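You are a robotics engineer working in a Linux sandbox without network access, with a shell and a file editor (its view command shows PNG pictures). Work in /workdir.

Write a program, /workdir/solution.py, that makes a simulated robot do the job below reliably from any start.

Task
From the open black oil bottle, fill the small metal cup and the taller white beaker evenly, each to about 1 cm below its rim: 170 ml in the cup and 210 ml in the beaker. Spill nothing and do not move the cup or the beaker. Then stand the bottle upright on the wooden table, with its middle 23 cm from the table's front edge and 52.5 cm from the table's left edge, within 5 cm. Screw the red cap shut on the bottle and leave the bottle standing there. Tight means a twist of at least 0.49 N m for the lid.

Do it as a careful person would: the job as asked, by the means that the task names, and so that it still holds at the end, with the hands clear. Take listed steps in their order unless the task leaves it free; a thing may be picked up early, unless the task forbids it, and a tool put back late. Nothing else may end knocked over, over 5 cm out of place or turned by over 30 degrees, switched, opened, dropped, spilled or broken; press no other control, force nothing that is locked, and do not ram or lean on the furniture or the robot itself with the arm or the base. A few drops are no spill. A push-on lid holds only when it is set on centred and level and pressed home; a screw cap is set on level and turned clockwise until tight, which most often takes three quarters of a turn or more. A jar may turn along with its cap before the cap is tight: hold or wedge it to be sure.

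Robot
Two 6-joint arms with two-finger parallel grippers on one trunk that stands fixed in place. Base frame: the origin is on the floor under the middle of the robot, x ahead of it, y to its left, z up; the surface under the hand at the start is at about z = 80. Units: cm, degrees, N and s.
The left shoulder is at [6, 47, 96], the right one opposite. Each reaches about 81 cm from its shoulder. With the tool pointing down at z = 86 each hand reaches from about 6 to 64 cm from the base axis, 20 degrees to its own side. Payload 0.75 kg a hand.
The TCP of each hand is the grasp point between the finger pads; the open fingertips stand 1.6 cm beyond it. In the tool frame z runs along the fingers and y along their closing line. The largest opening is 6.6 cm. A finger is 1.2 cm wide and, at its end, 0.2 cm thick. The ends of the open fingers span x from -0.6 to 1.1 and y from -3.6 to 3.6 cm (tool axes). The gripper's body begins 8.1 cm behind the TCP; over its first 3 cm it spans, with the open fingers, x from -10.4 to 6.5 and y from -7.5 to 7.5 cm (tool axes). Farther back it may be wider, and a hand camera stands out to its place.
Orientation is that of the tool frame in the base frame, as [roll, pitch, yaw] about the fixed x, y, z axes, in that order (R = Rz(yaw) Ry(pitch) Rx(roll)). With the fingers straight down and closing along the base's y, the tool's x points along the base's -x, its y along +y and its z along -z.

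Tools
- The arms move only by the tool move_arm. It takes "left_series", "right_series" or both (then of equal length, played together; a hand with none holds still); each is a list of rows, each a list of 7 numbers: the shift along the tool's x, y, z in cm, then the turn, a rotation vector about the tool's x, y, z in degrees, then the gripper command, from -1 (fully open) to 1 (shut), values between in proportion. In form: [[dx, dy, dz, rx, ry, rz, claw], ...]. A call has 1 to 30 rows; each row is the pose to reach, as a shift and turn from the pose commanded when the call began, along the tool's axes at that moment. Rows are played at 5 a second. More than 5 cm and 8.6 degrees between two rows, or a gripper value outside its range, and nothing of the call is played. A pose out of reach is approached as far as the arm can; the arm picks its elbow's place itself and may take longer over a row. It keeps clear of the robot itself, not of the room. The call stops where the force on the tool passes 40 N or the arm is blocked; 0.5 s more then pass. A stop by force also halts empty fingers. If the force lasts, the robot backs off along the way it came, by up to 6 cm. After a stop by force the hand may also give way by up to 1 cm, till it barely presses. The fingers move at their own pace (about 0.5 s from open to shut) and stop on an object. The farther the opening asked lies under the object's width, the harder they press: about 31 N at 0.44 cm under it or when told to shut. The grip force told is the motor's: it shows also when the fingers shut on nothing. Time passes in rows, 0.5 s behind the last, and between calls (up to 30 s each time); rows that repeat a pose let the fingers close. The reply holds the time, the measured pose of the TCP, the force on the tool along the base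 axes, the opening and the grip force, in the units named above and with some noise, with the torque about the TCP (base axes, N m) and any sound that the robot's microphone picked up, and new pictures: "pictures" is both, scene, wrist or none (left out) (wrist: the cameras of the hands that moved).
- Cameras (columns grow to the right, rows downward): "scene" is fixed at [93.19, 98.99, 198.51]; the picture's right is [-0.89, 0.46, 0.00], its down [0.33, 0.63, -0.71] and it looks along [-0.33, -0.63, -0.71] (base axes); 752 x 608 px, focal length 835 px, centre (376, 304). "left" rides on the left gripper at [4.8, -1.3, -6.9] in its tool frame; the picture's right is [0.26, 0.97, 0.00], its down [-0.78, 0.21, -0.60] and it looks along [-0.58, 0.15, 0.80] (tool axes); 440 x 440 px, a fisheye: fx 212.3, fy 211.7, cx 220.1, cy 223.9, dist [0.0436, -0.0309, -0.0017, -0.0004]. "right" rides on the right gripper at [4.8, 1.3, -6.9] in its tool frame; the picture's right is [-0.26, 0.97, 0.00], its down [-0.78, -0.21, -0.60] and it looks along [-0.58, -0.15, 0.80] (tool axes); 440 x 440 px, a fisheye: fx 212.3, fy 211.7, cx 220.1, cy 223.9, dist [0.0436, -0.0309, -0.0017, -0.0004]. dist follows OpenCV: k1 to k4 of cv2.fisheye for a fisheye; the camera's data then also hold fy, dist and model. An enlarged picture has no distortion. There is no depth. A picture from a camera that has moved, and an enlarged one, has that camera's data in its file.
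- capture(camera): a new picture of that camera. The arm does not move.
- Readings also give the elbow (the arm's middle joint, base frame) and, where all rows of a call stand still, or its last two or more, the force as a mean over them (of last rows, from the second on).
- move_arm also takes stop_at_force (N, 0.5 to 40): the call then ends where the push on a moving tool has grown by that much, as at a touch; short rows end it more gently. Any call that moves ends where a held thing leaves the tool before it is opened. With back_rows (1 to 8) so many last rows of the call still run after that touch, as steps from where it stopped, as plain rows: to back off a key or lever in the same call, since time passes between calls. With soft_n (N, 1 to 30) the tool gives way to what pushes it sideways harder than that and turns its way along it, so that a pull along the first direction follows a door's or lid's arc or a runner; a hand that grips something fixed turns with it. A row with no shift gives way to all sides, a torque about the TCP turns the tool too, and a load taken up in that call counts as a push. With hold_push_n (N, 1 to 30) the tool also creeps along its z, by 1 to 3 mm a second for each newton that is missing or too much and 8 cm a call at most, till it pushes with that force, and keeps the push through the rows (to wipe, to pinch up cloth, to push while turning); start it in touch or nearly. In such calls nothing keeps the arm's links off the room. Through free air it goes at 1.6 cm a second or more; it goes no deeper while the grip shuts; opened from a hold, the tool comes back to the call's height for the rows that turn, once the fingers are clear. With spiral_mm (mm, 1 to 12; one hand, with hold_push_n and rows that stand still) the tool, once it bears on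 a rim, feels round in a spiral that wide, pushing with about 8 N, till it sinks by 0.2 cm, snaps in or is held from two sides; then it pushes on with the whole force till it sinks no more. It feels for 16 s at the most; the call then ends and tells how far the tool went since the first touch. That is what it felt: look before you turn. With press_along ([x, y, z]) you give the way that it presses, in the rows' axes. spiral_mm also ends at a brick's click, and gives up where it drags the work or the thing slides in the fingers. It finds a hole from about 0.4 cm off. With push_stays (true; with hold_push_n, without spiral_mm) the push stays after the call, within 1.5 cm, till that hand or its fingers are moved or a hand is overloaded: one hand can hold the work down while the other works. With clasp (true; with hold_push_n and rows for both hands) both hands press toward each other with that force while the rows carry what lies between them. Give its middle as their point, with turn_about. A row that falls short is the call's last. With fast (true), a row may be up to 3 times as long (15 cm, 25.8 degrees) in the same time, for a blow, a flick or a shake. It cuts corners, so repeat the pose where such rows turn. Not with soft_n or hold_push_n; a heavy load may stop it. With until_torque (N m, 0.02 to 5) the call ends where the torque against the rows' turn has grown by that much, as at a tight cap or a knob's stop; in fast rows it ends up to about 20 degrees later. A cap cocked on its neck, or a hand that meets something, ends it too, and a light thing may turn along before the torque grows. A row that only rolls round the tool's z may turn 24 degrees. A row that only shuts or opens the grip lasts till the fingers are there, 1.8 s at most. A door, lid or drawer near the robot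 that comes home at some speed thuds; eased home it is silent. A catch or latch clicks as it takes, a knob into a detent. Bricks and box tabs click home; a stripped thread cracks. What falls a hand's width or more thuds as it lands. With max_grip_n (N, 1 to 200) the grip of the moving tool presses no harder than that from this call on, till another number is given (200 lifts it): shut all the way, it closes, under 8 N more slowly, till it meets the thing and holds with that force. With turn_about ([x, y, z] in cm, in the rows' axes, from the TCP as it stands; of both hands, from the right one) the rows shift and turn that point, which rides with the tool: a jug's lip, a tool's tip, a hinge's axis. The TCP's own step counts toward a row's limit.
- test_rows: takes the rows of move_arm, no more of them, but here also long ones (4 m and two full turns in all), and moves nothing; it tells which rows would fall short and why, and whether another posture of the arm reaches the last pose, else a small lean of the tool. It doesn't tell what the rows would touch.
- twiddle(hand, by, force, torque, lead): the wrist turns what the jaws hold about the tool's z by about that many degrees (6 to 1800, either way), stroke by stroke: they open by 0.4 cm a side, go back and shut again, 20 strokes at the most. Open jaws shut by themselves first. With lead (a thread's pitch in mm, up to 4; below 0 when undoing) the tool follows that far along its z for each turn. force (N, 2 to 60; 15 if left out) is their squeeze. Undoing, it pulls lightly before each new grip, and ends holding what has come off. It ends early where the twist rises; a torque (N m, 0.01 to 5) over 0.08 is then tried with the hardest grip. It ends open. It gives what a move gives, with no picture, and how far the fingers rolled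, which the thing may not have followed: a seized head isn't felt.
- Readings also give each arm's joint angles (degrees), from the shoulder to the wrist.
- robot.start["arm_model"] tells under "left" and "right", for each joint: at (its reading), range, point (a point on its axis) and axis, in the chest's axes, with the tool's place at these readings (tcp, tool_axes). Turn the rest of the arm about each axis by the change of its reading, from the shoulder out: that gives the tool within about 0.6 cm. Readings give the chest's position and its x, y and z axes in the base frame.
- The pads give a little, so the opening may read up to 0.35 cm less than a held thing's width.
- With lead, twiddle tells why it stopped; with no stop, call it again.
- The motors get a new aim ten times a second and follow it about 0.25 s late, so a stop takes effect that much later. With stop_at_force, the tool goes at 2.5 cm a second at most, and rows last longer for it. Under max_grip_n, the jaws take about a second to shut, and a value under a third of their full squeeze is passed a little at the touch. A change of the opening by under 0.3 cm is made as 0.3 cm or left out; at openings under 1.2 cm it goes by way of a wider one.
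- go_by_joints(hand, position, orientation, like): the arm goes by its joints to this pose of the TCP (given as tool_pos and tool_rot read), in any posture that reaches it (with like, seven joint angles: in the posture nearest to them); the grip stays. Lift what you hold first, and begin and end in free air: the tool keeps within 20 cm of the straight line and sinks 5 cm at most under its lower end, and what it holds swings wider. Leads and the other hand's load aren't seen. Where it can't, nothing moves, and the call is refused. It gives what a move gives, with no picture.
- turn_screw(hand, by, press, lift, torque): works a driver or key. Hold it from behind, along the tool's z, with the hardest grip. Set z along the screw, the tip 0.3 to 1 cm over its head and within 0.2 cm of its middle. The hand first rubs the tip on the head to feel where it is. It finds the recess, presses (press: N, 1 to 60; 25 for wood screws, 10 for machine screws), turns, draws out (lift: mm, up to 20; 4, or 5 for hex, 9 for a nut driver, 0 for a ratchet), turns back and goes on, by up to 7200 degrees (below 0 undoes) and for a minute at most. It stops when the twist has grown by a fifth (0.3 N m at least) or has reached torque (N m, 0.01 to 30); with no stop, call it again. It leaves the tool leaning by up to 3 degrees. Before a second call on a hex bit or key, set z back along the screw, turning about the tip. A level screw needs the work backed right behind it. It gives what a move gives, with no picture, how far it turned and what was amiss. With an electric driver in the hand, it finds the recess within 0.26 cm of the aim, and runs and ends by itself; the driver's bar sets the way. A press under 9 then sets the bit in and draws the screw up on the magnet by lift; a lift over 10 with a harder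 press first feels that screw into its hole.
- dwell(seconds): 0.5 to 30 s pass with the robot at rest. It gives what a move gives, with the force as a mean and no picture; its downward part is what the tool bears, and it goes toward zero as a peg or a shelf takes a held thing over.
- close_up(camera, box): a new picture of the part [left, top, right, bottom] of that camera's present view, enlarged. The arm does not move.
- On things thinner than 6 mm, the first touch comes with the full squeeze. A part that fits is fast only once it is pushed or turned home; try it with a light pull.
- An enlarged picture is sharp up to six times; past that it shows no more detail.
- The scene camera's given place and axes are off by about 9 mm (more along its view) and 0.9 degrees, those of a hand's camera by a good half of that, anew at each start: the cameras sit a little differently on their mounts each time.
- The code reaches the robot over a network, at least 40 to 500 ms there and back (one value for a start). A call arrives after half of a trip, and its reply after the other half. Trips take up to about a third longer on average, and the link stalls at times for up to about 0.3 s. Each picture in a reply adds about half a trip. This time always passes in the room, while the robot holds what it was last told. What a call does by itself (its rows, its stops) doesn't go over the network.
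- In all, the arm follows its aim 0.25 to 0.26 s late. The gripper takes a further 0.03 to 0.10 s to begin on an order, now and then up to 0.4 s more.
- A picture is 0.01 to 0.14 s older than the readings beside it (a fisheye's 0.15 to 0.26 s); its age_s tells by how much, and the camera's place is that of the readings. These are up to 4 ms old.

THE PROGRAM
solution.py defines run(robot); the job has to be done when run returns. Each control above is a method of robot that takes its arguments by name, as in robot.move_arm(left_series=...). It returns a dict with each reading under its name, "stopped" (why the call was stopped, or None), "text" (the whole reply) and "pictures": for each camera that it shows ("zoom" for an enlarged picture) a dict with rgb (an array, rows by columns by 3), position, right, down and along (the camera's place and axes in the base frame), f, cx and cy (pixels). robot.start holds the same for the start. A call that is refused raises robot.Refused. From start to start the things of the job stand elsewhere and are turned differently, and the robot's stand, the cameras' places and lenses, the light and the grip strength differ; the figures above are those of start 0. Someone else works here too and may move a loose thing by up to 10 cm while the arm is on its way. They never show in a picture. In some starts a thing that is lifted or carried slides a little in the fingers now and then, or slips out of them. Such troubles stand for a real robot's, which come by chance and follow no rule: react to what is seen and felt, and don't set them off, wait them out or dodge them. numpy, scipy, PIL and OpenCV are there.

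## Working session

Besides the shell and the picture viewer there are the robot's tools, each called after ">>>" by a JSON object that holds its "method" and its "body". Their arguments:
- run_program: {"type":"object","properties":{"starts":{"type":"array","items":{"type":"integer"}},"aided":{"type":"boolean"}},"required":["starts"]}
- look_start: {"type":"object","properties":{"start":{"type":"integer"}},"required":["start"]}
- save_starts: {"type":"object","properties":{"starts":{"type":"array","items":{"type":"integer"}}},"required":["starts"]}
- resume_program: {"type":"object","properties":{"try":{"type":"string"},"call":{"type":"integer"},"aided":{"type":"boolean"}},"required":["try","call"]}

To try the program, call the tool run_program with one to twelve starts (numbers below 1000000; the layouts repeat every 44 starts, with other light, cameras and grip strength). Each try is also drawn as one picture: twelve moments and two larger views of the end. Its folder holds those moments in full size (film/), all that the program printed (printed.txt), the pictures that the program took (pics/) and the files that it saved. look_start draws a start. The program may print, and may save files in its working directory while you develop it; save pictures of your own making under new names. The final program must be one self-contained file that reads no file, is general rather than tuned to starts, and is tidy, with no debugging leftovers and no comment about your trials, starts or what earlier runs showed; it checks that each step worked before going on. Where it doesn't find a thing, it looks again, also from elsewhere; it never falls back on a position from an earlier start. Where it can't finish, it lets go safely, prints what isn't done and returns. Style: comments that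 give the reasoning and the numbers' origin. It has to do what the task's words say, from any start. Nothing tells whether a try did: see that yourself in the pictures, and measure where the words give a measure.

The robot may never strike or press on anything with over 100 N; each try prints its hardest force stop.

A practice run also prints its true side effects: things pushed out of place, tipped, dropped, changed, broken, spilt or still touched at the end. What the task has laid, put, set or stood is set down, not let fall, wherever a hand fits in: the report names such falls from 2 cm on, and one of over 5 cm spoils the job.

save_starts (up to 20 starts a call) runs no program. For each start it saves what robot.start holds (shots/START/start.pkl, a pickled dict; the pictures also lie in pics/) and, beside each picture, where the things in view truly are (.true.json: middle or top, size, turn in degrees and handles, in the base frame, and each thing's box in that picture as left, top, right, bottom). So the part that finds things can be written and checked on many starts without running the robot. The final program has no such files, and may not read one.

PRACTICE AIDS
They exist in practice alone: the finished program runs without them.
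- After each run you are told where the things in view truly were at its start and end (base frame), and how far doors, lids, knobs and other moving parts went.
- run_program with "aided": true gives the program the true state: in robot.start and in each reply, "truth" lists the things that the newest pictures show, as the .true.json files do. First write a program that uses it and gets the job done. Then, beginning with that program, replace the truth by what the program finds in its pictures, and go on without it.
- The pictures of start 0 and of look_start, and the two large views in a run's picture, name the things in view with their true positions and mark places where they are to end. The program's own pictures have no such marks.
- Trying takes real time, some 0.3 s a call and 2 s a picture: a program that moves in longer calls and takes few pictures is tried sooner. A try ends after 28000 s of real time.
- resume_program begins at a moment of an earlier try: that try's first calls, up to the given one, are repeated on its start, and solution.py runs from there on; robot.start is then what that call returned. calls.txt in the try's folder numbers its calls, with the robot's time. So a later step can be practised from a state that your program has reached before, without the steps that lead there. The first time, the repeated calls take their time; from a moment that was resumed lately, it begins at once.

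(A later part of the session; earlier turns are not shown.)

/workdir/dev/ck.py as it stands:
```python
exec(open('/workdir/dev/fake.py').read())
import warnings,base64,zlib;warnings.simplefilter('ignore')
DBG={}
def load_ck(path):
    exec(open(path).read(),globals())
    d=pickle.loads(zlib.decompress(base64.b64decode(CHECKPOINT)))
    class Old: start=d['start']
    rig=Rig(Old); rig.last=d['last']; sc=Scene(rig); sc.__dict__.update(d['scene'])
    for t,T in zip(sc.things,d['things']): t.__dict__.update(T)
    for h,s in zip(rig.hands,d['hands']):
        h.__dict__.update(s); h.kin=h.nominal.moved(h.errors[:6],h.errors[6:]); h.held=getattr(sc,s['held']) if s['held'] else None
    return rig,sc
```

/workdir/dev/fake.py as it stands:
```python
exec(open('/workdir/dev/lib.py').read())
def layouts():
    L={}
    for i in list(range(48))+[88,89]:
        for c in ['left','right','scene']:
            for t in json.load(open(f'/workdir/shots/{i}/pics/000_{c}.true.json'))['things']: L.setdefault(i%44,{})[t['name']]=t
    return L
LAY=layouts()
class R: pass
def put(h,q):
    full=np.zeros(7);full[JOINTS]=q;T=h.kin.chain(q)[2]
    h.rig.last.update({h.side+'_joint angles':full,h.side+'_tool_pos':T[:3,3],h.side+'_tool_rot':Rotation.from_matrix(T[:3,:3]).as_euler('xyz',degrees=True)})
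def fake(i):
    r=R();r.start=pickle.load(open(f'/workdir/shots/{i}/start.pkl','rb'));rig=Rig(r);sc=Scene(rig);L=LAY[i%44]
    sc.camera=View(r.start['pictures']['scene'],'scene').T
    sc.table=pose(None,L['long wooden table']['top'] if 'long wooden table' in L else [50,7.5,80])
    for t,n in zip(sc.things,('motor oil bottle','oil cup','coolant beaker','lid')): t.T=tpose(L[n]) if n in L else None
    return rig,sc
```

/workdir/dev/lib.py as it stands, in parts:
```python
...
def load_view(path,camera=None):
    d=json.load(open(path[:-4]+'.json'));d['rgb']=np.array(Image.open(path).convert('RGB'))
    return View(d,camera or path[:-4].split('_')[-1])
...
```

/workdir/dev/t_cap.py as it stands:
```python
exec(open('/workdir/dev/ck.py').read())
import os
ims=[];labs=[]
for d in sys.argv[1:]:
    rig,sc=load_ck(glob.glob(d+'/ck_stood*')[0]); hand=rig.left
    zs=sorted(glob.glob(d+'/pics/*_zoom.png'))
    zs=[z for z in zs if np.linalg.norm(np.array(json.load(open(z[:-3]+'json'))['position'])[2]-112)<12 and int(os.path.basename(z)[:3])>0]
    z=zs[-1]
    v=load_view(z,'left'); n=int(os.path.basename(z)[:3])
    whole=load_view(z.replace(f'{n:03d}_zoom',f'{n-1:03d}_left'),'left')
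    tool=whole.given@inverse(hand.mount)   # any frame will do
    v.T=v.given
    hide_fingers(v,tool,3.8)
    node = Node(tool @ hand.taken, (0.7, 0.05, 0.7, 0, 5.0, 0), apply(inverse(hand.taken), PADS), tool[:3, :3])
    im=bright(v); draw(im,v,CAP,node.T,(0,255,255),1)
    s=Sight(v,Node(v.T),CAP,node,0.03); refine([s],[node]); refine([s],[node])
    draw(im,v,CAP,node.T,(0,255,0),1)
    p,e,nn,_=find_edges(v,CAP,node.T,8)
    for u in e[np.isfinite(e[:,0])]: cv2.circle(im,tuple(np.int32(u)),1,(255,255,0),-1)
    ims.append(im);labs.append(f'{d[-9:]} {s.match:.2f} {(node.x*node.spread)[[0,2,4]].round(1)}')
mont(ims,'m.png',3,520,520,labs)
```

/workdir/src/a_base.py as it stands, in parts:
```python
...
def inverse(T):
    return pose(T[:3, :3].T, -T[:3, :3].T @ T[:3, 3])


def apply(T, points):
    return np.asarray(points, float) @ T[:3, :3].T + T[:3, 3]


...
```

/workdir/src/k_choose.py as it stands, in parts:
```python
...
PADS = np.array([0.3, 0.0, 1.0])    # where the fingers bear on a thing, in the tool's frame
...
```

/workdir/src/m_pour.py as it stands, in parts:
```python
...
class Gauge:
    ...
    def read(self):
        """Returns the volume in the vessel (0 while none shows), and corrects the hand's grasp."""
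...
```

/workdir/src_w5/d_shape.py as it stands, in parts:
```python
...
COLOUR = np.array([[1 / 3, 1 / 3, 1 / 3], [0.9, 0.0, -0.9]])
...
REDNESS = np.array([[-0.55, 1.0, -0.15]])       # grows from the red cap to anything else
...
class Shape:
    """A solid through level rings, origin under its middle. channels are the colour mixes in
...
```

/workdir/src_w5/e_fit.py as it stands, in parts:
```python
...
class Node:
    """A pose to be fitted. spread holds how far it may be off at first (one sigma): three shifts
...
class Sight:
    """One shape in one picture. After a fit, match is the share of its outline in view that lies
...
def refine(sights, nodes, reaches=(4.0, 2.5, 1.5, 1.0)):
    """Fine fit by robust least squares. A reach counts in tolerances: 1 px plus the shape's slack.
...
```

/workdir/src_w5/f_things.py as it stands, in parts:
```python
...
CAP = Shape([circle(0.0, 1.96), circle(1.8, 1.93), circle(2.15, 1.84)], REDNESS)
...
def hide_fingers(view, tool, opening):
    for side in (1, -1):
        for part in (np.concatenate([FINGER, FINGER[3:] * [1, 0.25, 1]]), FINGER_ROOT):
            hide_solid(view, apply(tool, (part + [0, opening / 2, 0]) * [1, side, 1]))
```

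```bash
cd /workdir && cat src/i_scene.py && cat src/g_hand.py
```

```text
class Scene:
    """What is known of the table and its things. Its frame is the base frame as the scene camera
    sees it, which is a centimetre or two off; the arms are calibrated to that same frame."""

    def __init__(self, rig):
        self.rig = rig
        self.camera = self.table = None
        self.bottle = Thing("bottle", BOTTLE, looks_black, BOTTLE_BOXES, BOTTLE_BALLS, FULL_WEIGHT)
        self.cup = Vessel("cup", CUP, 170.0, (0.15, 2.67, 3.15))
        self.beaker = Vessel("beaker", BEAKER, 210.0, (0.3, 2.85, 3.19))
        self.cap = Thing("cap", CAP, looks_red, balls=CAP_BALLS)
        self.things = [self.bottle, self.cup, self.beaker, self.cap]
        # Up to this tilt nothing runs out. The oil comes at about 86 degrees, so there is room for
        # a bottle that is 200 ml fuller.
        self.dry_tilt = 80.0
        self.cap_tried = False          # whether the cap may be on the bottle

    @property
    def neck(self):
        """The point on the table under the neck of the standing bottle, or None if it doesn't stand."""
        hand = self.rig.right
        if hand.held and hand.touching:     # the right hand steadies it
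            return np.append(apply(hand.pose @ hand.grasp, NECK_TOP * UP)[:2], TABLE_Z)
        return self.bottle.place if self.bottle in self.standing() else None

    @property
    def capped(self):
        return self.cap in self.standing() and self.cap.place[2] > TABLE_Z + 10.0

    @property
    def goal(self):
        """23 cm from the table's front edge and 52.5 cm from its left one."""
        return self.table[:3, 3] + [23.0 - TABLE_DEPTH / 2, TABLE_WIDTH / 2 - 52.5, 0.0]

    def standing(self):
        """The things whose place is known and that no hand holds."""
        return [t for t in self.things if t.T is not None and all(h.held is not t for h in self.rig.hands)]

    def hide_arms(self, view, but=None, loads=True):
        for hand in self.rig.hands:
            if hand.held and loads:
                hide_shape(view, hand.held.shape, hand.pose @ hand.grasp, 3)
            balls = body_balls(hand.kin, hand.joints, hand.opening)
            if hand.side == view.camera:
                hide_fingers(view, hand.pose, hand.opening)
                balls = balls[:7]
            if but is not None:         # only what is nearer than this point can hide it
                eye = view.T[:3, 3]
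                balls = balls[np.linalg.norm(balls[:, :3] - eye, axis=1) < np.linalg.norm(but - eye) + 4]
            hide_balls(view, balls, 0.3 if hand.fixes else 2.0)

    def hide_things(self, view, behind, T):
        """Hides the things that stand between the camera and the thing behind, at pose T."""
        eye = view.T[:3, 3]
        for thing in self.standing():
            nearer = np.linalg.norm((thing.place - eye)[:2]) < np.linalg.norm((T[:3, 3] - eye)[:2])
            if thing is not behind and nearer and gap(thing.T, T)[0] > 3.5:
                hide_shape(view, thing.shape, thing.T)

    def view(self, hand=None):
        """A new picture from the scene camera or a hand's, with the arms marked as hidden."""
        view = self.rig.look(hand.side if hand else "scene")
        if hand:
            view.T = hand.pose @ hand.mount
        elif self.camera is not None:
            view.T = self.camera
        self.hide_arms(view)
        return view

    def find_table(self):
        """Fits the table and the scene camera's pose to the table's edges."""
        view = self.view()
        rough = rough_table(view)
        if rough is None:
            return False
        # The camera is off by 0.9 cm, more along its view, and 0.9 degrees; the table stands square.
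        camera = Node(view.given, (0.55, 0.55, 1.4, 0.55, 0.55, 0.55), axes=view.given[:3, :3])
        table = Node(rough, (2, 2, 0, 0, 0, 0.3))
        sight = Sight(view, camera, TABLE, table, 0.1, 300)
        search([sight], [camera, table])
        refine([sight], [camera, table])
        if sight.match < 0.7 or sight.shown < 0.4:
            return False
        self.camera, self.table = camera.T, table.T
        return True

    def fit(self, view, thing, T, shift=0.6, turn=6.0):
        """Fits a standing thing near T to a picture. Returns its pose and the sight."""
        node = thing.standing(T, shift, turn)
        sight = Sight(view, Node(view.T), thing.shape, node, 0.05 if thing.round else 0.12)
        ppcm = view.f[0] / np.linalg.norm(T[:3, 3] - view.T[:3, 3])
        search([sight], [node], max(1, round(ppcm / 8)), (5, 5, 3, 3, 2), 500)
        refine([sight], [node])
        return node.T, sight

    def close_view(self, view, thing, T, margin=0.25):
        near = self.rig.zoom(view, thing.corners(T), margin)
        self.hide_arms(near, apply(T, thing.shape.middle))
        self.hide_things(near, thing, T)
        return near

    def is_there(self, view, thing):
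        """Whether a picture shows the thing where it was last seen; None if too little is in view."""
        view = view.copy()
        self.hide_things(view, thing, thing.T)
        node = thing.standing(thing.T, 0.15, 1.0)
        sight = Sight(view, Node(view.T), thing.shape, node, 0.05 if thing.round else 0.12)
        refine([sight], [node], (1.5, 1.0, 1.0))
        if sight.shown < 0.4:
            return None
        return sight.match > 0.55 and gap(node.T, thing.T)[0] < 0.5

    def find(self, view, thing):
        """Seeks a thing anywhere on the table and confirms it in an enlarged picture."""
        free = view.copy()
        for other in self.standing():
            if other is not thing:
                hide_shape(free, other.shape, other.T, 1)
        places = candidates(free, thing, self.table)
        if thing is self.cap and self.neck is not None and self.cap_tried:
            places.insert(0, (1.0, pose(None, self.neck + SEATED * UP)))
        for score, T in places:
            if score < 0.6 or any(o is not thing and gap(o.T, T)[0] < 4.0 for o in self.standing()):
                continue
            near = self.close_view(view, thing, T)
            T, sight = self.fit(near, thing, T)
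            if sight.match < 0.6 or sight.shown < 0.5:
                continue
            if thing in (self.cup, self.beaker):    # they look alike but for 1.5 cm of height
                twin = self.cup if thing is self.beaker else self.beaker
                if self.fit(near, twin, T, 1.2)[1].match > sight.match:
                    continue
            thing.T = T
            return True
        return False

    def update(self, view=None):
        """Checks that the standing things are where they were, and seeks those that aren't.
        Returns the things that are no longer where they were."""
        view = view or self.view()
        doubted = {t: t.T for t in self.standing() if self.is_there(view, t) is False}
        for thing in doubted:
            thing.T = None
        for thing in self.things:
            if thing.T is None:
                self.find(view, thing)
        return [t for t, T in doubted.items() if t.T is None or gap(t.T, T)[0] > 0.5
                or abs(wrap(azimuth(t.T[:3, 0]) - azimuth(T[:3, 0]), 180)) > 4.0]

    def track(self, hand, view, steady=0.0):
        """Corrects a hand's grasp by a picture of what it holds. The thing can slide along the pads
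        and swing about the closing line; across the pads only the arm's own small error remains."""
        tool, thing = hand.pose, hand.held
        across = 0.05 if hand.side == view.camera else 0.25
        node = Node(tool @ hand.taken, (0.7, across, 0.7, 0, 5.0, 0), apply(inverse(hand.taken), PADS), tool[:3, :3])
        node.x = hand.slide.copy()
        sight = Sight(view, Node(view.T), thing.shape, node, 0.03 if thing.round else 0.1)
        refine([sight], [node])
        if sight.match < 0.6:
            ppcm = view.f[0] / np.linalg.norm(tool[:3, 3] - view.T[:3, 3])
            search([sight], [node], max(1, round(ppcm / 8)), (9, 9, 5, 5, 3, 3, 2), 800)
            refine([sight], [node])
        DBG['track'] = f'{sight.match:.2f} {sight.shown:.2f} {(node.x * node.spread)[[0, 1, 2, 4]].round(1)}'  #DBG
        if sight.match < 0.45 or sight.shown < 0.15:
            return False
        # Within the scatter of single fits, the estimate is only nudged.
        moved = np.linalg.norm(apply(node.T, thing.shape.height * UP)
                               - apply(tool @ hand.grasp, thing.shape.height * UP))
        node.x = hand.slide + (node.x - hand.slide) * (0.25 if moved < steady else 1.0)
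        hand.slide, hand.grasp = node.x, inverse(tool) @ node.T
        return True

    def fit_mount(self, hand):
        """Finds how the hand's camera truly sits (off by some 0.5 cm) from the fingers' edges."""
        view = self.rig.look(hand.side)
        camera = Node(hand.mount, (0.45, 0.35, 0.45, 0.3, 0.3, 0.3))
        sight = Sight(view, camera, finger_edges(hand.opening), Node(np.eye(4)), 0.02)
        search([sight], [camera], 1, (17, 17, 9, 9, 5, 5, 3, 3, 2, 2))
        refine([sight], [camera])
        if sight.match > 0.6:
            hand.mount = camera.T
        return sight.match > 0.6

    def fix(self, hand):
        """Calibrates an arm by what its camera sees of the table and the things."""
        view = self.view(hand)
        shift, turn = (0.7, 1.2) if hand.fixes else (1.5, 3.0)
        camera = Node(view.T, (shift,) * 3 + (turn,) * 3)
        table = Node(self.table, (0.4, 0.4, 0, 0, 0, 0.2))
        sights = [Sight(view, camera, TABLE, table, 0.1, 200)]
        for thing in self.standing():
            own = view.copy()
            self.hide_things(own, thing, thing.T)
            sights.append(Sight(own, camera, thing.shape, thing.standing(thing.T, 0.15, 1.5),
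                                0.05 if thing.round else 0.12, 40 if thing is self.cap else 100))
        nodes = [camera] + [s.thing for s in sights]
        search(sights, nodes, 1, (17, 17, 9, 9, 5, 5, 3, 3, 2, 2)[2 if hand.fixes else 0:])
        covariance = refine(sights, nodes)[:6, :6] * np.outer(camera.spread, camera.spread)
        seen = [s for s in sights if s.shown > 0.25]
        if len(seen) < 2 or np.mean([s.match for s in seen]) < 0.6:
            return False
        hand.add_fix(camera.T, covariance)
        return True


# ---------------------------------------------------------------------------------------------
# Moving the hands
# ---------------------------------------------------------------------------------------------

class Hand:
    """One arm. Its readings lie some degrees from the truth, nearly all of it a fixed offset in
    each joint. Those are fitted to what its camera sees, and joints and pose have them added."""

    def __init__(self, rig, side):
        self.rig, self.side = rig, side
        self.nominal = self.kin = Kinematics(rig.robot.start, side)
        self.errors = np.zeros(9)       # six joint offsets and the base's shift in the scene's frame
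        self.fixes = []                 # (joint readings, camera pose as seen, its weight)
        self.claw = OPEN
        self.commanded = self.read_pose     # move_arm's rows count from this
        self.in_step = False            # whether that is known exactly
        self.edges = np.zeros((2, 6))   # learnt corrections to each friction band's two edges
        self.load = 0.0                 # kg in the fingers
        self.touching = False           # whether the hand or its load rests against something
        self.held = None                # the thing in the fingers
        self.width = 0.0                # the opening on it
        self.grasp = self.taken = np.eye(4)     # its pose in the tool's frame, now and as it was taken
        self.slide = np.zeros(6)        # the fitted step between these two
        self.mount = inverse(self.read_pose) @ View(rig.robot.start["pictures"][side], side).given

    def reading(self, name):
        return self.rig.last[f"{self.side}_{name}"]

    @property
    def read_pose(self):
        R = Rotation.from_euler("xyz", self.reading("tool_rot"), degrees=True).as_matrix()
        return pose(R, self.reading("tool_pos"))

    @property
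    def read_joints(self):
        """The joint readings are rounded to 0.1 degree; the tool's pose gives them finer."""
        q = np.array(self.reading("joint angles"))[JOINTS]
        finer = self.nominal.follow(q, [self.read_pose])
        return finer[0] if finer and np.abs(finer[0] - q).max() < 0.3 else q

    @property
    def joints(self):
        return self.read_joints + self.errors[:6]

    @property
    def pose(self):
        return self.kin.chain(self.joints)[2]

    @property
    def opening(self):
        return self.reading("opening")

    def add_fix(self, camera, covariance):
        """Takes in that the camera is now seen at this pose (covariance: shift in cm and turn in
        degrees, base axes). Fixed offsets leave about 0.15 cm and 0.25 degrees unexplained."""
        covariance = covariance + np.diag([0.15] * 3 + [0.25] * 3) ** 2
        self.fixes.append((self.read_joints, camera, np.linalg.cholesky(np.linalg.inv(covariance)).T))

        def misses(errors):
            kin, out = self.nominal.moved(errors[:6], errors[6:]), [errors / ERROR_SPREAD]
            for age, (q, seen, weight) in enumerate(reversed(self.fixes[-8:])):
                T = kin.chain(q + errors[:6])[2] @ self.mount
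                miss = np.concatenate([T[:3, 3] - seen[:3, 3], vec_of(T[:3, :3] @ seen[:3, :3].T)])
                out.append(weight @ miss * (1.0 if age else 2.0))   # the newest is the nearest
            return np.concatenate(out)

        self.errors = least_squares(misses, self.errors, loss="soft_l1", f_scale=2.0).x
        self.kin = self.nominal.moved(self.errors[:6], self.errors[6:])

    def play(self, poses, claw=None, **options):
        """Commands the poses (as readings), one a row. Returns why the robot stopped, or None."""
        if claw is not None:
            self.claw = claw
        # A row may be 5 cm and 8.6 degrees long at most.
        poses = [T for A, B in zip([self.commanded] + poses, poses) for T in line(A, B, 4.8, 8.3)]
        for i in range(0, len(poses), 30):
            part = poses[i:i + 30]
            steps = [inverse(self.commanded) @ T for T in part]
            rows = [[*map(float, D[:3, 3]), *map(float, vec_of(D[:3, :3])), float(self.claw)]
                    for D in steps]
            stopped = self.rig.call("move_arm", **{f"{self.side}_series": rows}, **options)["stopped"]
            trace(self, part)  #DBG
            if stopped:
                # The robot now commands the pose it had reached, and the joints have sunk from there.
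                q = self.joints
                sunk = np.clip(-self.kin.sag(q, self.load) / self.band(q), -1.0, 1.0)
                self.commanded, self.in_step = self.order(q, sunk), False
                self.synchronise()
                return stopped
            self.commanded = part[-1]
        return None

    def band(self, q):
        """Half the width of the joints' friction bands, which grow with what the joints bear."""
        band = FRICTION * (1.0 + self.load)
        band[1] = FRICTION[1] + 0.5 * self.kin.burden(q, self.load)
        return band

    def order(self, q, slack=0.0):
        """The command that brings the arm to q; slack is the way each joint is going, from -1 to 1."""
        lead = slack * self.band(q) + (self.edges[0] * (1 - slack) + self.edges[1] * (1 + slack)) / 2
        return self.nominal.chain(q - self.errors[:6] + self.kin.sag(q, self.load) + lead)[2]

    def learn(self, q, slack):
        """Corrects, by how far each joint ended from q, the edge of its band at which it was driven."""
        miss, band = q - self.joints, self.band(q)
        for edge, way in ((0, -1.0), (1, 1.0)):
            driven = way * slack > 0.9
            own = self.edges[edge] = np.clip(self.edges[edge] + 0.8 * miss * driven, -0.8, 0.8)
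            # A band's width is known to a half, so the other edge is dragged along.
            self.edges[1 - edge] = np.clip(self.edges[1 - edge], own - band, own + band)

    def drive(self, path, speed=14.0, spin=28.0, **options):
        """Moves through closely spaced postures, with a soft start and end (at most speed cm/s and
        spin degrees/s). Each joint's command leads by its friction band in the way it goes, and in
        the end returns to the band's middle, where the joint doesn't creep."""
        knots = np.array([self.joints] + list(path))
        poses = [self.kin.chain(q)[2] for q in knots]
        steps, turns = np.array(list(map(gap, poses[:-1], poses[1:]))), np.diff(knots, axis=0)
        overload = [self.kin.burden(q, self.load) - EASY_BURDEN for q in knots[1:]]
        lifting = np.interp(overload, [-0.05, 0.03, 0.11], [42.0, 8.0, 2.0])     # degrees/s
        cost = np.max([steps[:, 0] / speed, steps[:, 1] / spin, np.abs(turns).max(1) / (1.5 * spin),
                       -turns[:, 1] / lifting], axis=0)
        ends = np.concatenate([[0.0], np.cumsum(cost + 1e-6)])
        n = max(1, math.ceil(ends[-1] * 5 * math.pi / 2))
        times = ends[-1] * (1 - np.cos(math.pi * np.arange(n + 1) / n)) / 2
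        joints = np.stack([np.interp(times, ends, column) for column in knots.T], 1)
        slack, commands = np.zeros(6), []
        for before, q in zip(joints, joints[1:]):
            slack = np.clip(slack + (q - before) / 0.04, -1.0, 1.0)
            commands.append(self.order(q, slack))
        stopped = self.play(commands + [commands[-1]] * 2 + [self.order(joints[-1])], **options)
        DBG['miss'] = (joints[-1] - self.joints).round(2), slack.round(), self.edges.round(1).tolist()  #DBG
        print('     miss', *DBG['miss'], round(overload[-1] + EASY_BURDEN, 2), file=MOVES, flush=True)  #DBG
        pressing = self.touching and self.claw == SHUT
        if not stopped and not pressing and "out of reach" not in self.rig.last["text"]:
            self.learn(joints[-1], slack)
        return stopped

    def move(self, T, **options):
        """Moves straight to a pose."""
        path = self.kin.follow(self.joints, line(self.pose, T, 1.0, 2.0))
        if path is None:
            raise Setback(f"the {self.side} arm has no straight way to where it should go")
        return self.drive(path, **options)

    def settle(self, T, within=0.15, tries=3, **options):
        """Corrects until the hand is at T."""
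        for _ in range(tries):
            d, a = gap(self.pose, T)
            if d < within and a < 5 * within:
                break
            stopped = self.move(T, speed=4.0, spin=12.0, **options)
            if stopped:
                return stopped
        return None

    def lower(self, T, most, lag):
        """Goes straight down from T, by most cm at most, until the hand is left lag cm behind (the
        soft joints then press with about 6 N a cm). Returns how far it sank."""
        self.touching = True
        for depth in np.arange(0.4, most + lag + 0.4, 0.4):
            for _ in range(3):      # a stop by force may be the joints' friction alone
                if not self.move(shifted(T, -depth * UP), speed=2.0):
                    break
            if depth - (T[2, 3] - self.pose[2, 3]) > lag:
                break
        return T[2, 3] - self.pose[2, 3]

    def jump(self, q):
        """Goes by the joints to the posture q. Returns why the robot stopped, or None."""
        T = self.order(q)
        like = np.zeros(7)
        like[JOINTS] = q - self.errors[:6]
        angles = Rotation.from_matrix(T[:3, :3]).as_euler("xyz", degrees=True)
        reply = self.rig.call("go_by_joints", hand=self.side, position=T[:3, 3].tolist(),
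                              orientation=angles.tolist(), like=like.tolist())
        self.in_step = not reply["stopped"]
        self.commanded = T if self.in_step else self.read_pose
        return reply["stopped"]

    def go(self, path, **options):
        """Drives through postures. Rows name poses only, which don't tell the two rolls of a straight
        wrist apart, so within 12 degrees of straight the arm goes by its joints."""
        for straight, part in itertools.groupby(path, lambda q: abs(q[4]) < 12.0):
            part, stopped = list(part), None
            with contextlib.suppress(self.rig.robot.Refused):
                while straight and part and not stopped:
                    stopped, part = self.jump(part[:6][-1]), part[6:]
            if stopped := stopped or part and self.drive(part, **options):
                return stopped
        return None

    def synchronise(self, lifts=(0.0,)):
        """Rows count from the pose last commanded, which at the start and after a stop no reading
        tells. A move by the joints, here to where the arm already is, names its pose outright."""
        for lift in lifts:
            if not self.in_step:
                with contextlib.suppress(self.rig.robot.Refused):
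                    self.jump(self.joints - [0.5 * lift, lift, 0, 0, 0, 0])

    def grip(self, claw, rows=1, **options):
        return self.play([self.commanded] * rows, claw=claw, **options)

    def hold(self, thing, grasp):
        self.held, self.grasp, self.width = thing, grasp, self.opening
        self.taken, self.slide = grasp, np.zeros(6)
        self.load, self.edges = thing.weight, np.zeros((2, 6))

    def let_go(self):
        """Opens the fingers, with the command set to where the unloaded arm stays put."""
        thing, self.held = self.held, None
        self.load, self.edges = 0.0, np.zeros((2, 6))
        self.play([self.order(self.joints)], claw=self.claw)
        self.grip(OPEN, 2)
        return thing

    def balls(self):
        balls = body_balls(self.kin, self.joints, self.opening)
        if self.held:
            return np.concatenate([balls, placed(self.pose @ self.grasp, self.held.balls)])
        return balls


class Rig:
    """The robot with its newest readings."""

    def __init__(self, robot):
        self.robot = robot
        self.last = dict(robot.start)
        self.left, self.right = Hand(self, "left"), Hand(self, "right")
        self.hands = (self.right, self.left)

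    def call(self, name, **arguments):
        reply = getattr(self.robot, name)(**arguments)
        self.last.update(reply)
        return reply

    def other(self, hand):
        return self.left if hand is self.right else self.right

    def look(self, camera):
        return View(self.call("capture", camera=camera)["pictures"][camera], camera)

    def zoom(self, view, points, margin=0.2, most=6.0):
        """An enlarged picture of the part of a camera's view that holds the points."""
        uv = view.project(points)
        size = np.array(view.rgb.shape[1::-1], float)
        middle = (uv.min(0) + uv.max(0)) / 2
        share = np.clip(((uv.max(0) - uv.min(0)) * (1 + 2 * margin) / size).max(), 1 / most, 0.9)
        half = size * share / 2
        middle = np.clip(middle, half, size - half)
        box = [float(v) for v in (*(middle - half), *(middle + half))]
        near = View(self.call("close_up", camera=view.camera, box=box)["pictures"]["zoom"], view.camera)
        near.T = view.T @ inverse(view.given) @ near.given
        return near
```

```bash
cd /workdir && python3 dev/t_cap.py runs/036_start{465,441,453,447,470} runs/035_start452 2>&1 | tail -3
```

```text
(no output)
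```

View /workdir/m.png

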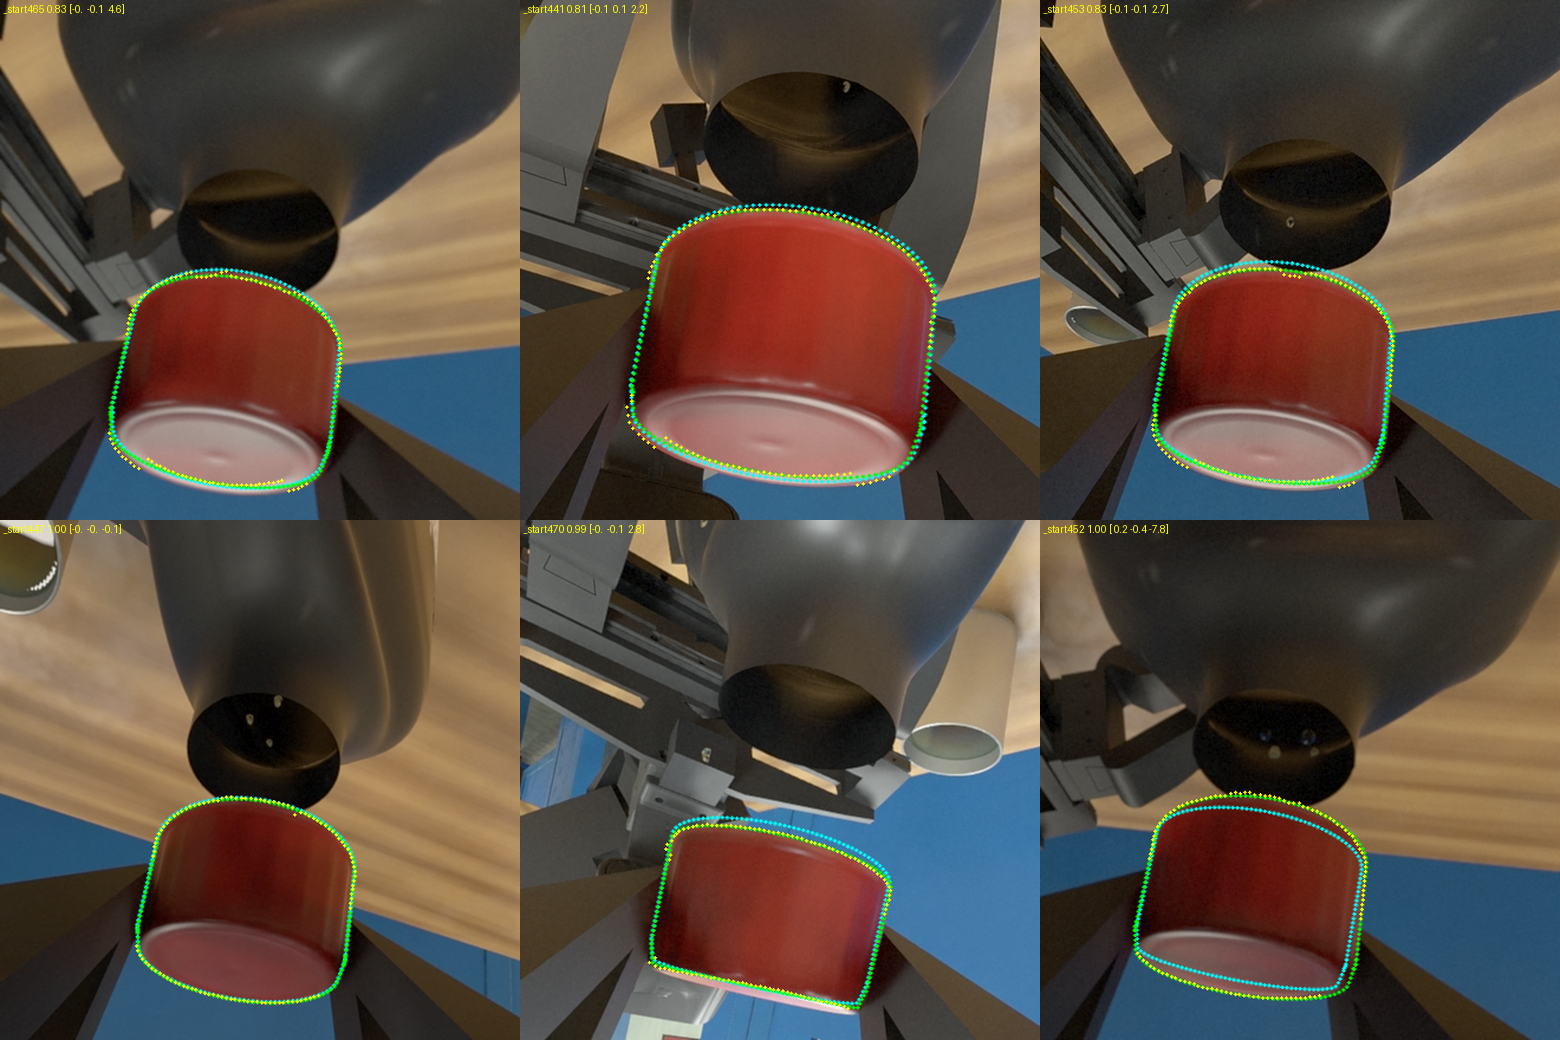

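```bash
cd /workdir && cat > dev/t_cap2.py <<'EOF'
exec(open('/workdir/dev/ck.py').read())
import os
MIX={'red':REDNESS,'colour':COLOUR,'r':np.array([[-1.0,0,0]]),'rb':np.array([[-1.0,0,0.6]]),
 'both':np.array([[-0.55,1.0,-0.15],[0.9,0,-0.9]]),'three':np.array([[-0.55,1.0,-0.15],[0.9,0,-0.9],[1/3,1/3,1/3]]),
 'rg':np.array([[-1.0,1.0,0]]),'rgb':np.array([[-1.0,0.7,0.3]])}
for d in sys.argv[1:]:
  try:
    rig,sc=load_ck(glob.glob(d+'/ck_stood*')[0]); hand=rig.left
  except Exception as e: print(d,e); continue
  zs=sorted(glob.glob(d+'/pics/*_zoom.png'))
  zs=[z for z in zs if np.linalg.norm(np.array(json.load(open(z[:-3]+'json'))['position'])[2]-112)<12 and int(os.path.basename(z)[:3])>0]
  z=zs[-1]
  v=load_view(z,'left'); n=int(os.path.basename(z)[:3])
  whole=load_view(z.replace(f'{n:03d}_zoom',f'{n-1:03d}_left'),'left')
  tool=whole.given@inverse(hand.mount)   # any frame will do
  v.T=v.given
  hide_fingers(v,tool,3.8)
  out=[]
  for k,ch in MIX.items():
    S=Shape(CAP.rings,ch)
    node = Node(tool @ hand.taken, (0.7, 0.05, 0.7, 0, 5.0, 0), apply(inverse(hand.taken), PADS), tool[:3, :3])
    s=Sight(v,Node(v.T),S,node,0.03); refine([s],[node]); refine([s],[node])
    out.append(f'{k} {s.match:.2f}/{(node.x*node.spread)[4]:+.1f}')
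  print(d[-9:],' | '.join(out))
EOF
python3 dev/t_cap2.py runs/036_start* runs/035_start{452,483,479,20} 2>&1 | tail -14; grep -h "sunk\|close " runs/036_start465/log.txt | cut -c1-250
```

```text
_start441 red 0.81/+2.2 | colour 0.99/-0.0 | r 0.98/+0.1 | rb 1.00/-0.2 | both 1.00/-0.5 | three 0.99/-0.1 | rg 1.00/-0.4 | rgb 1.00/-0.4
_start443 red 1.00/-1.4 | colour 1.00/-0.1 | r 0.86/+0.7 | rb 0.86/+0.0 | both 1.00/-0.8 | three 1.00/-0.1 | rg 1.00/-0.9 | rgb 0.99/-0.9
_start447 red 1.00/-0.1 | colour 1.00/-0.2 | r 0.65/-0.2 | rb 0.68/+0.1 | both 1.00/-0.1 | three 1.00/-0.1 | rg 0.97/-0.1 | rgb 0.92/-0.0
_start453 red 0.83/+2.7 | colour 0.98/-0.2 | r 0.76/-0.4 | rb 0.90/+0.8 | both 1.00/-0.6 | three 1.00/-0.1 | rg 1.00/-0.5 | rgb 0.99/-0.5
_start465 red 0.83/+4.6 | colour 1.00/-0.5 | r 0.81/+0.1 | rb 0.83/-0.5 | both 1.00/-1.3 | three 1.00/-0.4 | rg 1.00/-1.5 | rgb 1.00/-1.5
_start468 red 1.00/+0.1 | colour 0.98/-0.0 | r 0.68/-1.3 | rb 0.68/-1.2 | both 1.00/+0.0 | three 1.00/+0.0 | rg 0.99/+0.6 | rgb 0.97/+1.2
_start470 red 0.99/+2.8 | colour 0.99/+3.0 | r 0.96/-0.0 | rb 0.99/-0.1 | both 0.99/-0.2 | three 0.99/+3.0 | rg 0.99/-0.2 | rgb 0.99/-0.2
_start477 red 1.00/+0.0 | colour 1.00/-0.3 | r 0.59/-0.9 | rb 0.55/-0.6 | both 1.00/-0.3 | three 1.00/-0.3 | rg 0.97/+0.3 | rgb 0.90/+0.6
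_start452 red 1.00/-7.8 | colour 1.00/-7.9 | r 0.73/-7.4 | rb 0.76/-7.8 | both 1.00/-8.1 | three 1.00/-7.9 | rg 1.00/-8.1 | rgb 0.98/-8.2
_start483 red 1.00/-0.6 | colour 0.99/-0.5 | r 0.71/-0.2 | rb 0.73/-0.2 | both 1.00/-0.5 | three 0.99/-0.5 | rg 0.99/-0.5 | rgb 0.90/-0.6
_start479 red 0.15/+0.2 | colour 0.19/+0.2 | r 0.15/+0.2 | rb 0.16/+0.2 | both 0.19/+0.2 | three 0.19/+0.2 | rg 0.15/+0.2 | rgb 0.15/+0.2
5_start20 red 1.00/-0.0 | colour 1.00/-0.5 | r 0.76/-0.1 | rb 0.79/-0.4 | both 1.00/-0.5 | three 1.00/-0.5 | rg 1.00/-0.6 | rgb 1.00/-0.6
[293 353] close [0.03 0.02 0.06] l tcp [ 46.71   8.45 104.89] op 3.78 32.7 [47.6, 8.0, 104.0] 173.0 6 True 
[300 365] sunk 1.97 [ 0.17 -0.1 ] l tcp [ 46.86   8.33 102.86] op 3.78 32.9 [47.7, 7.9, 102.0] 173.0 7 True 
```

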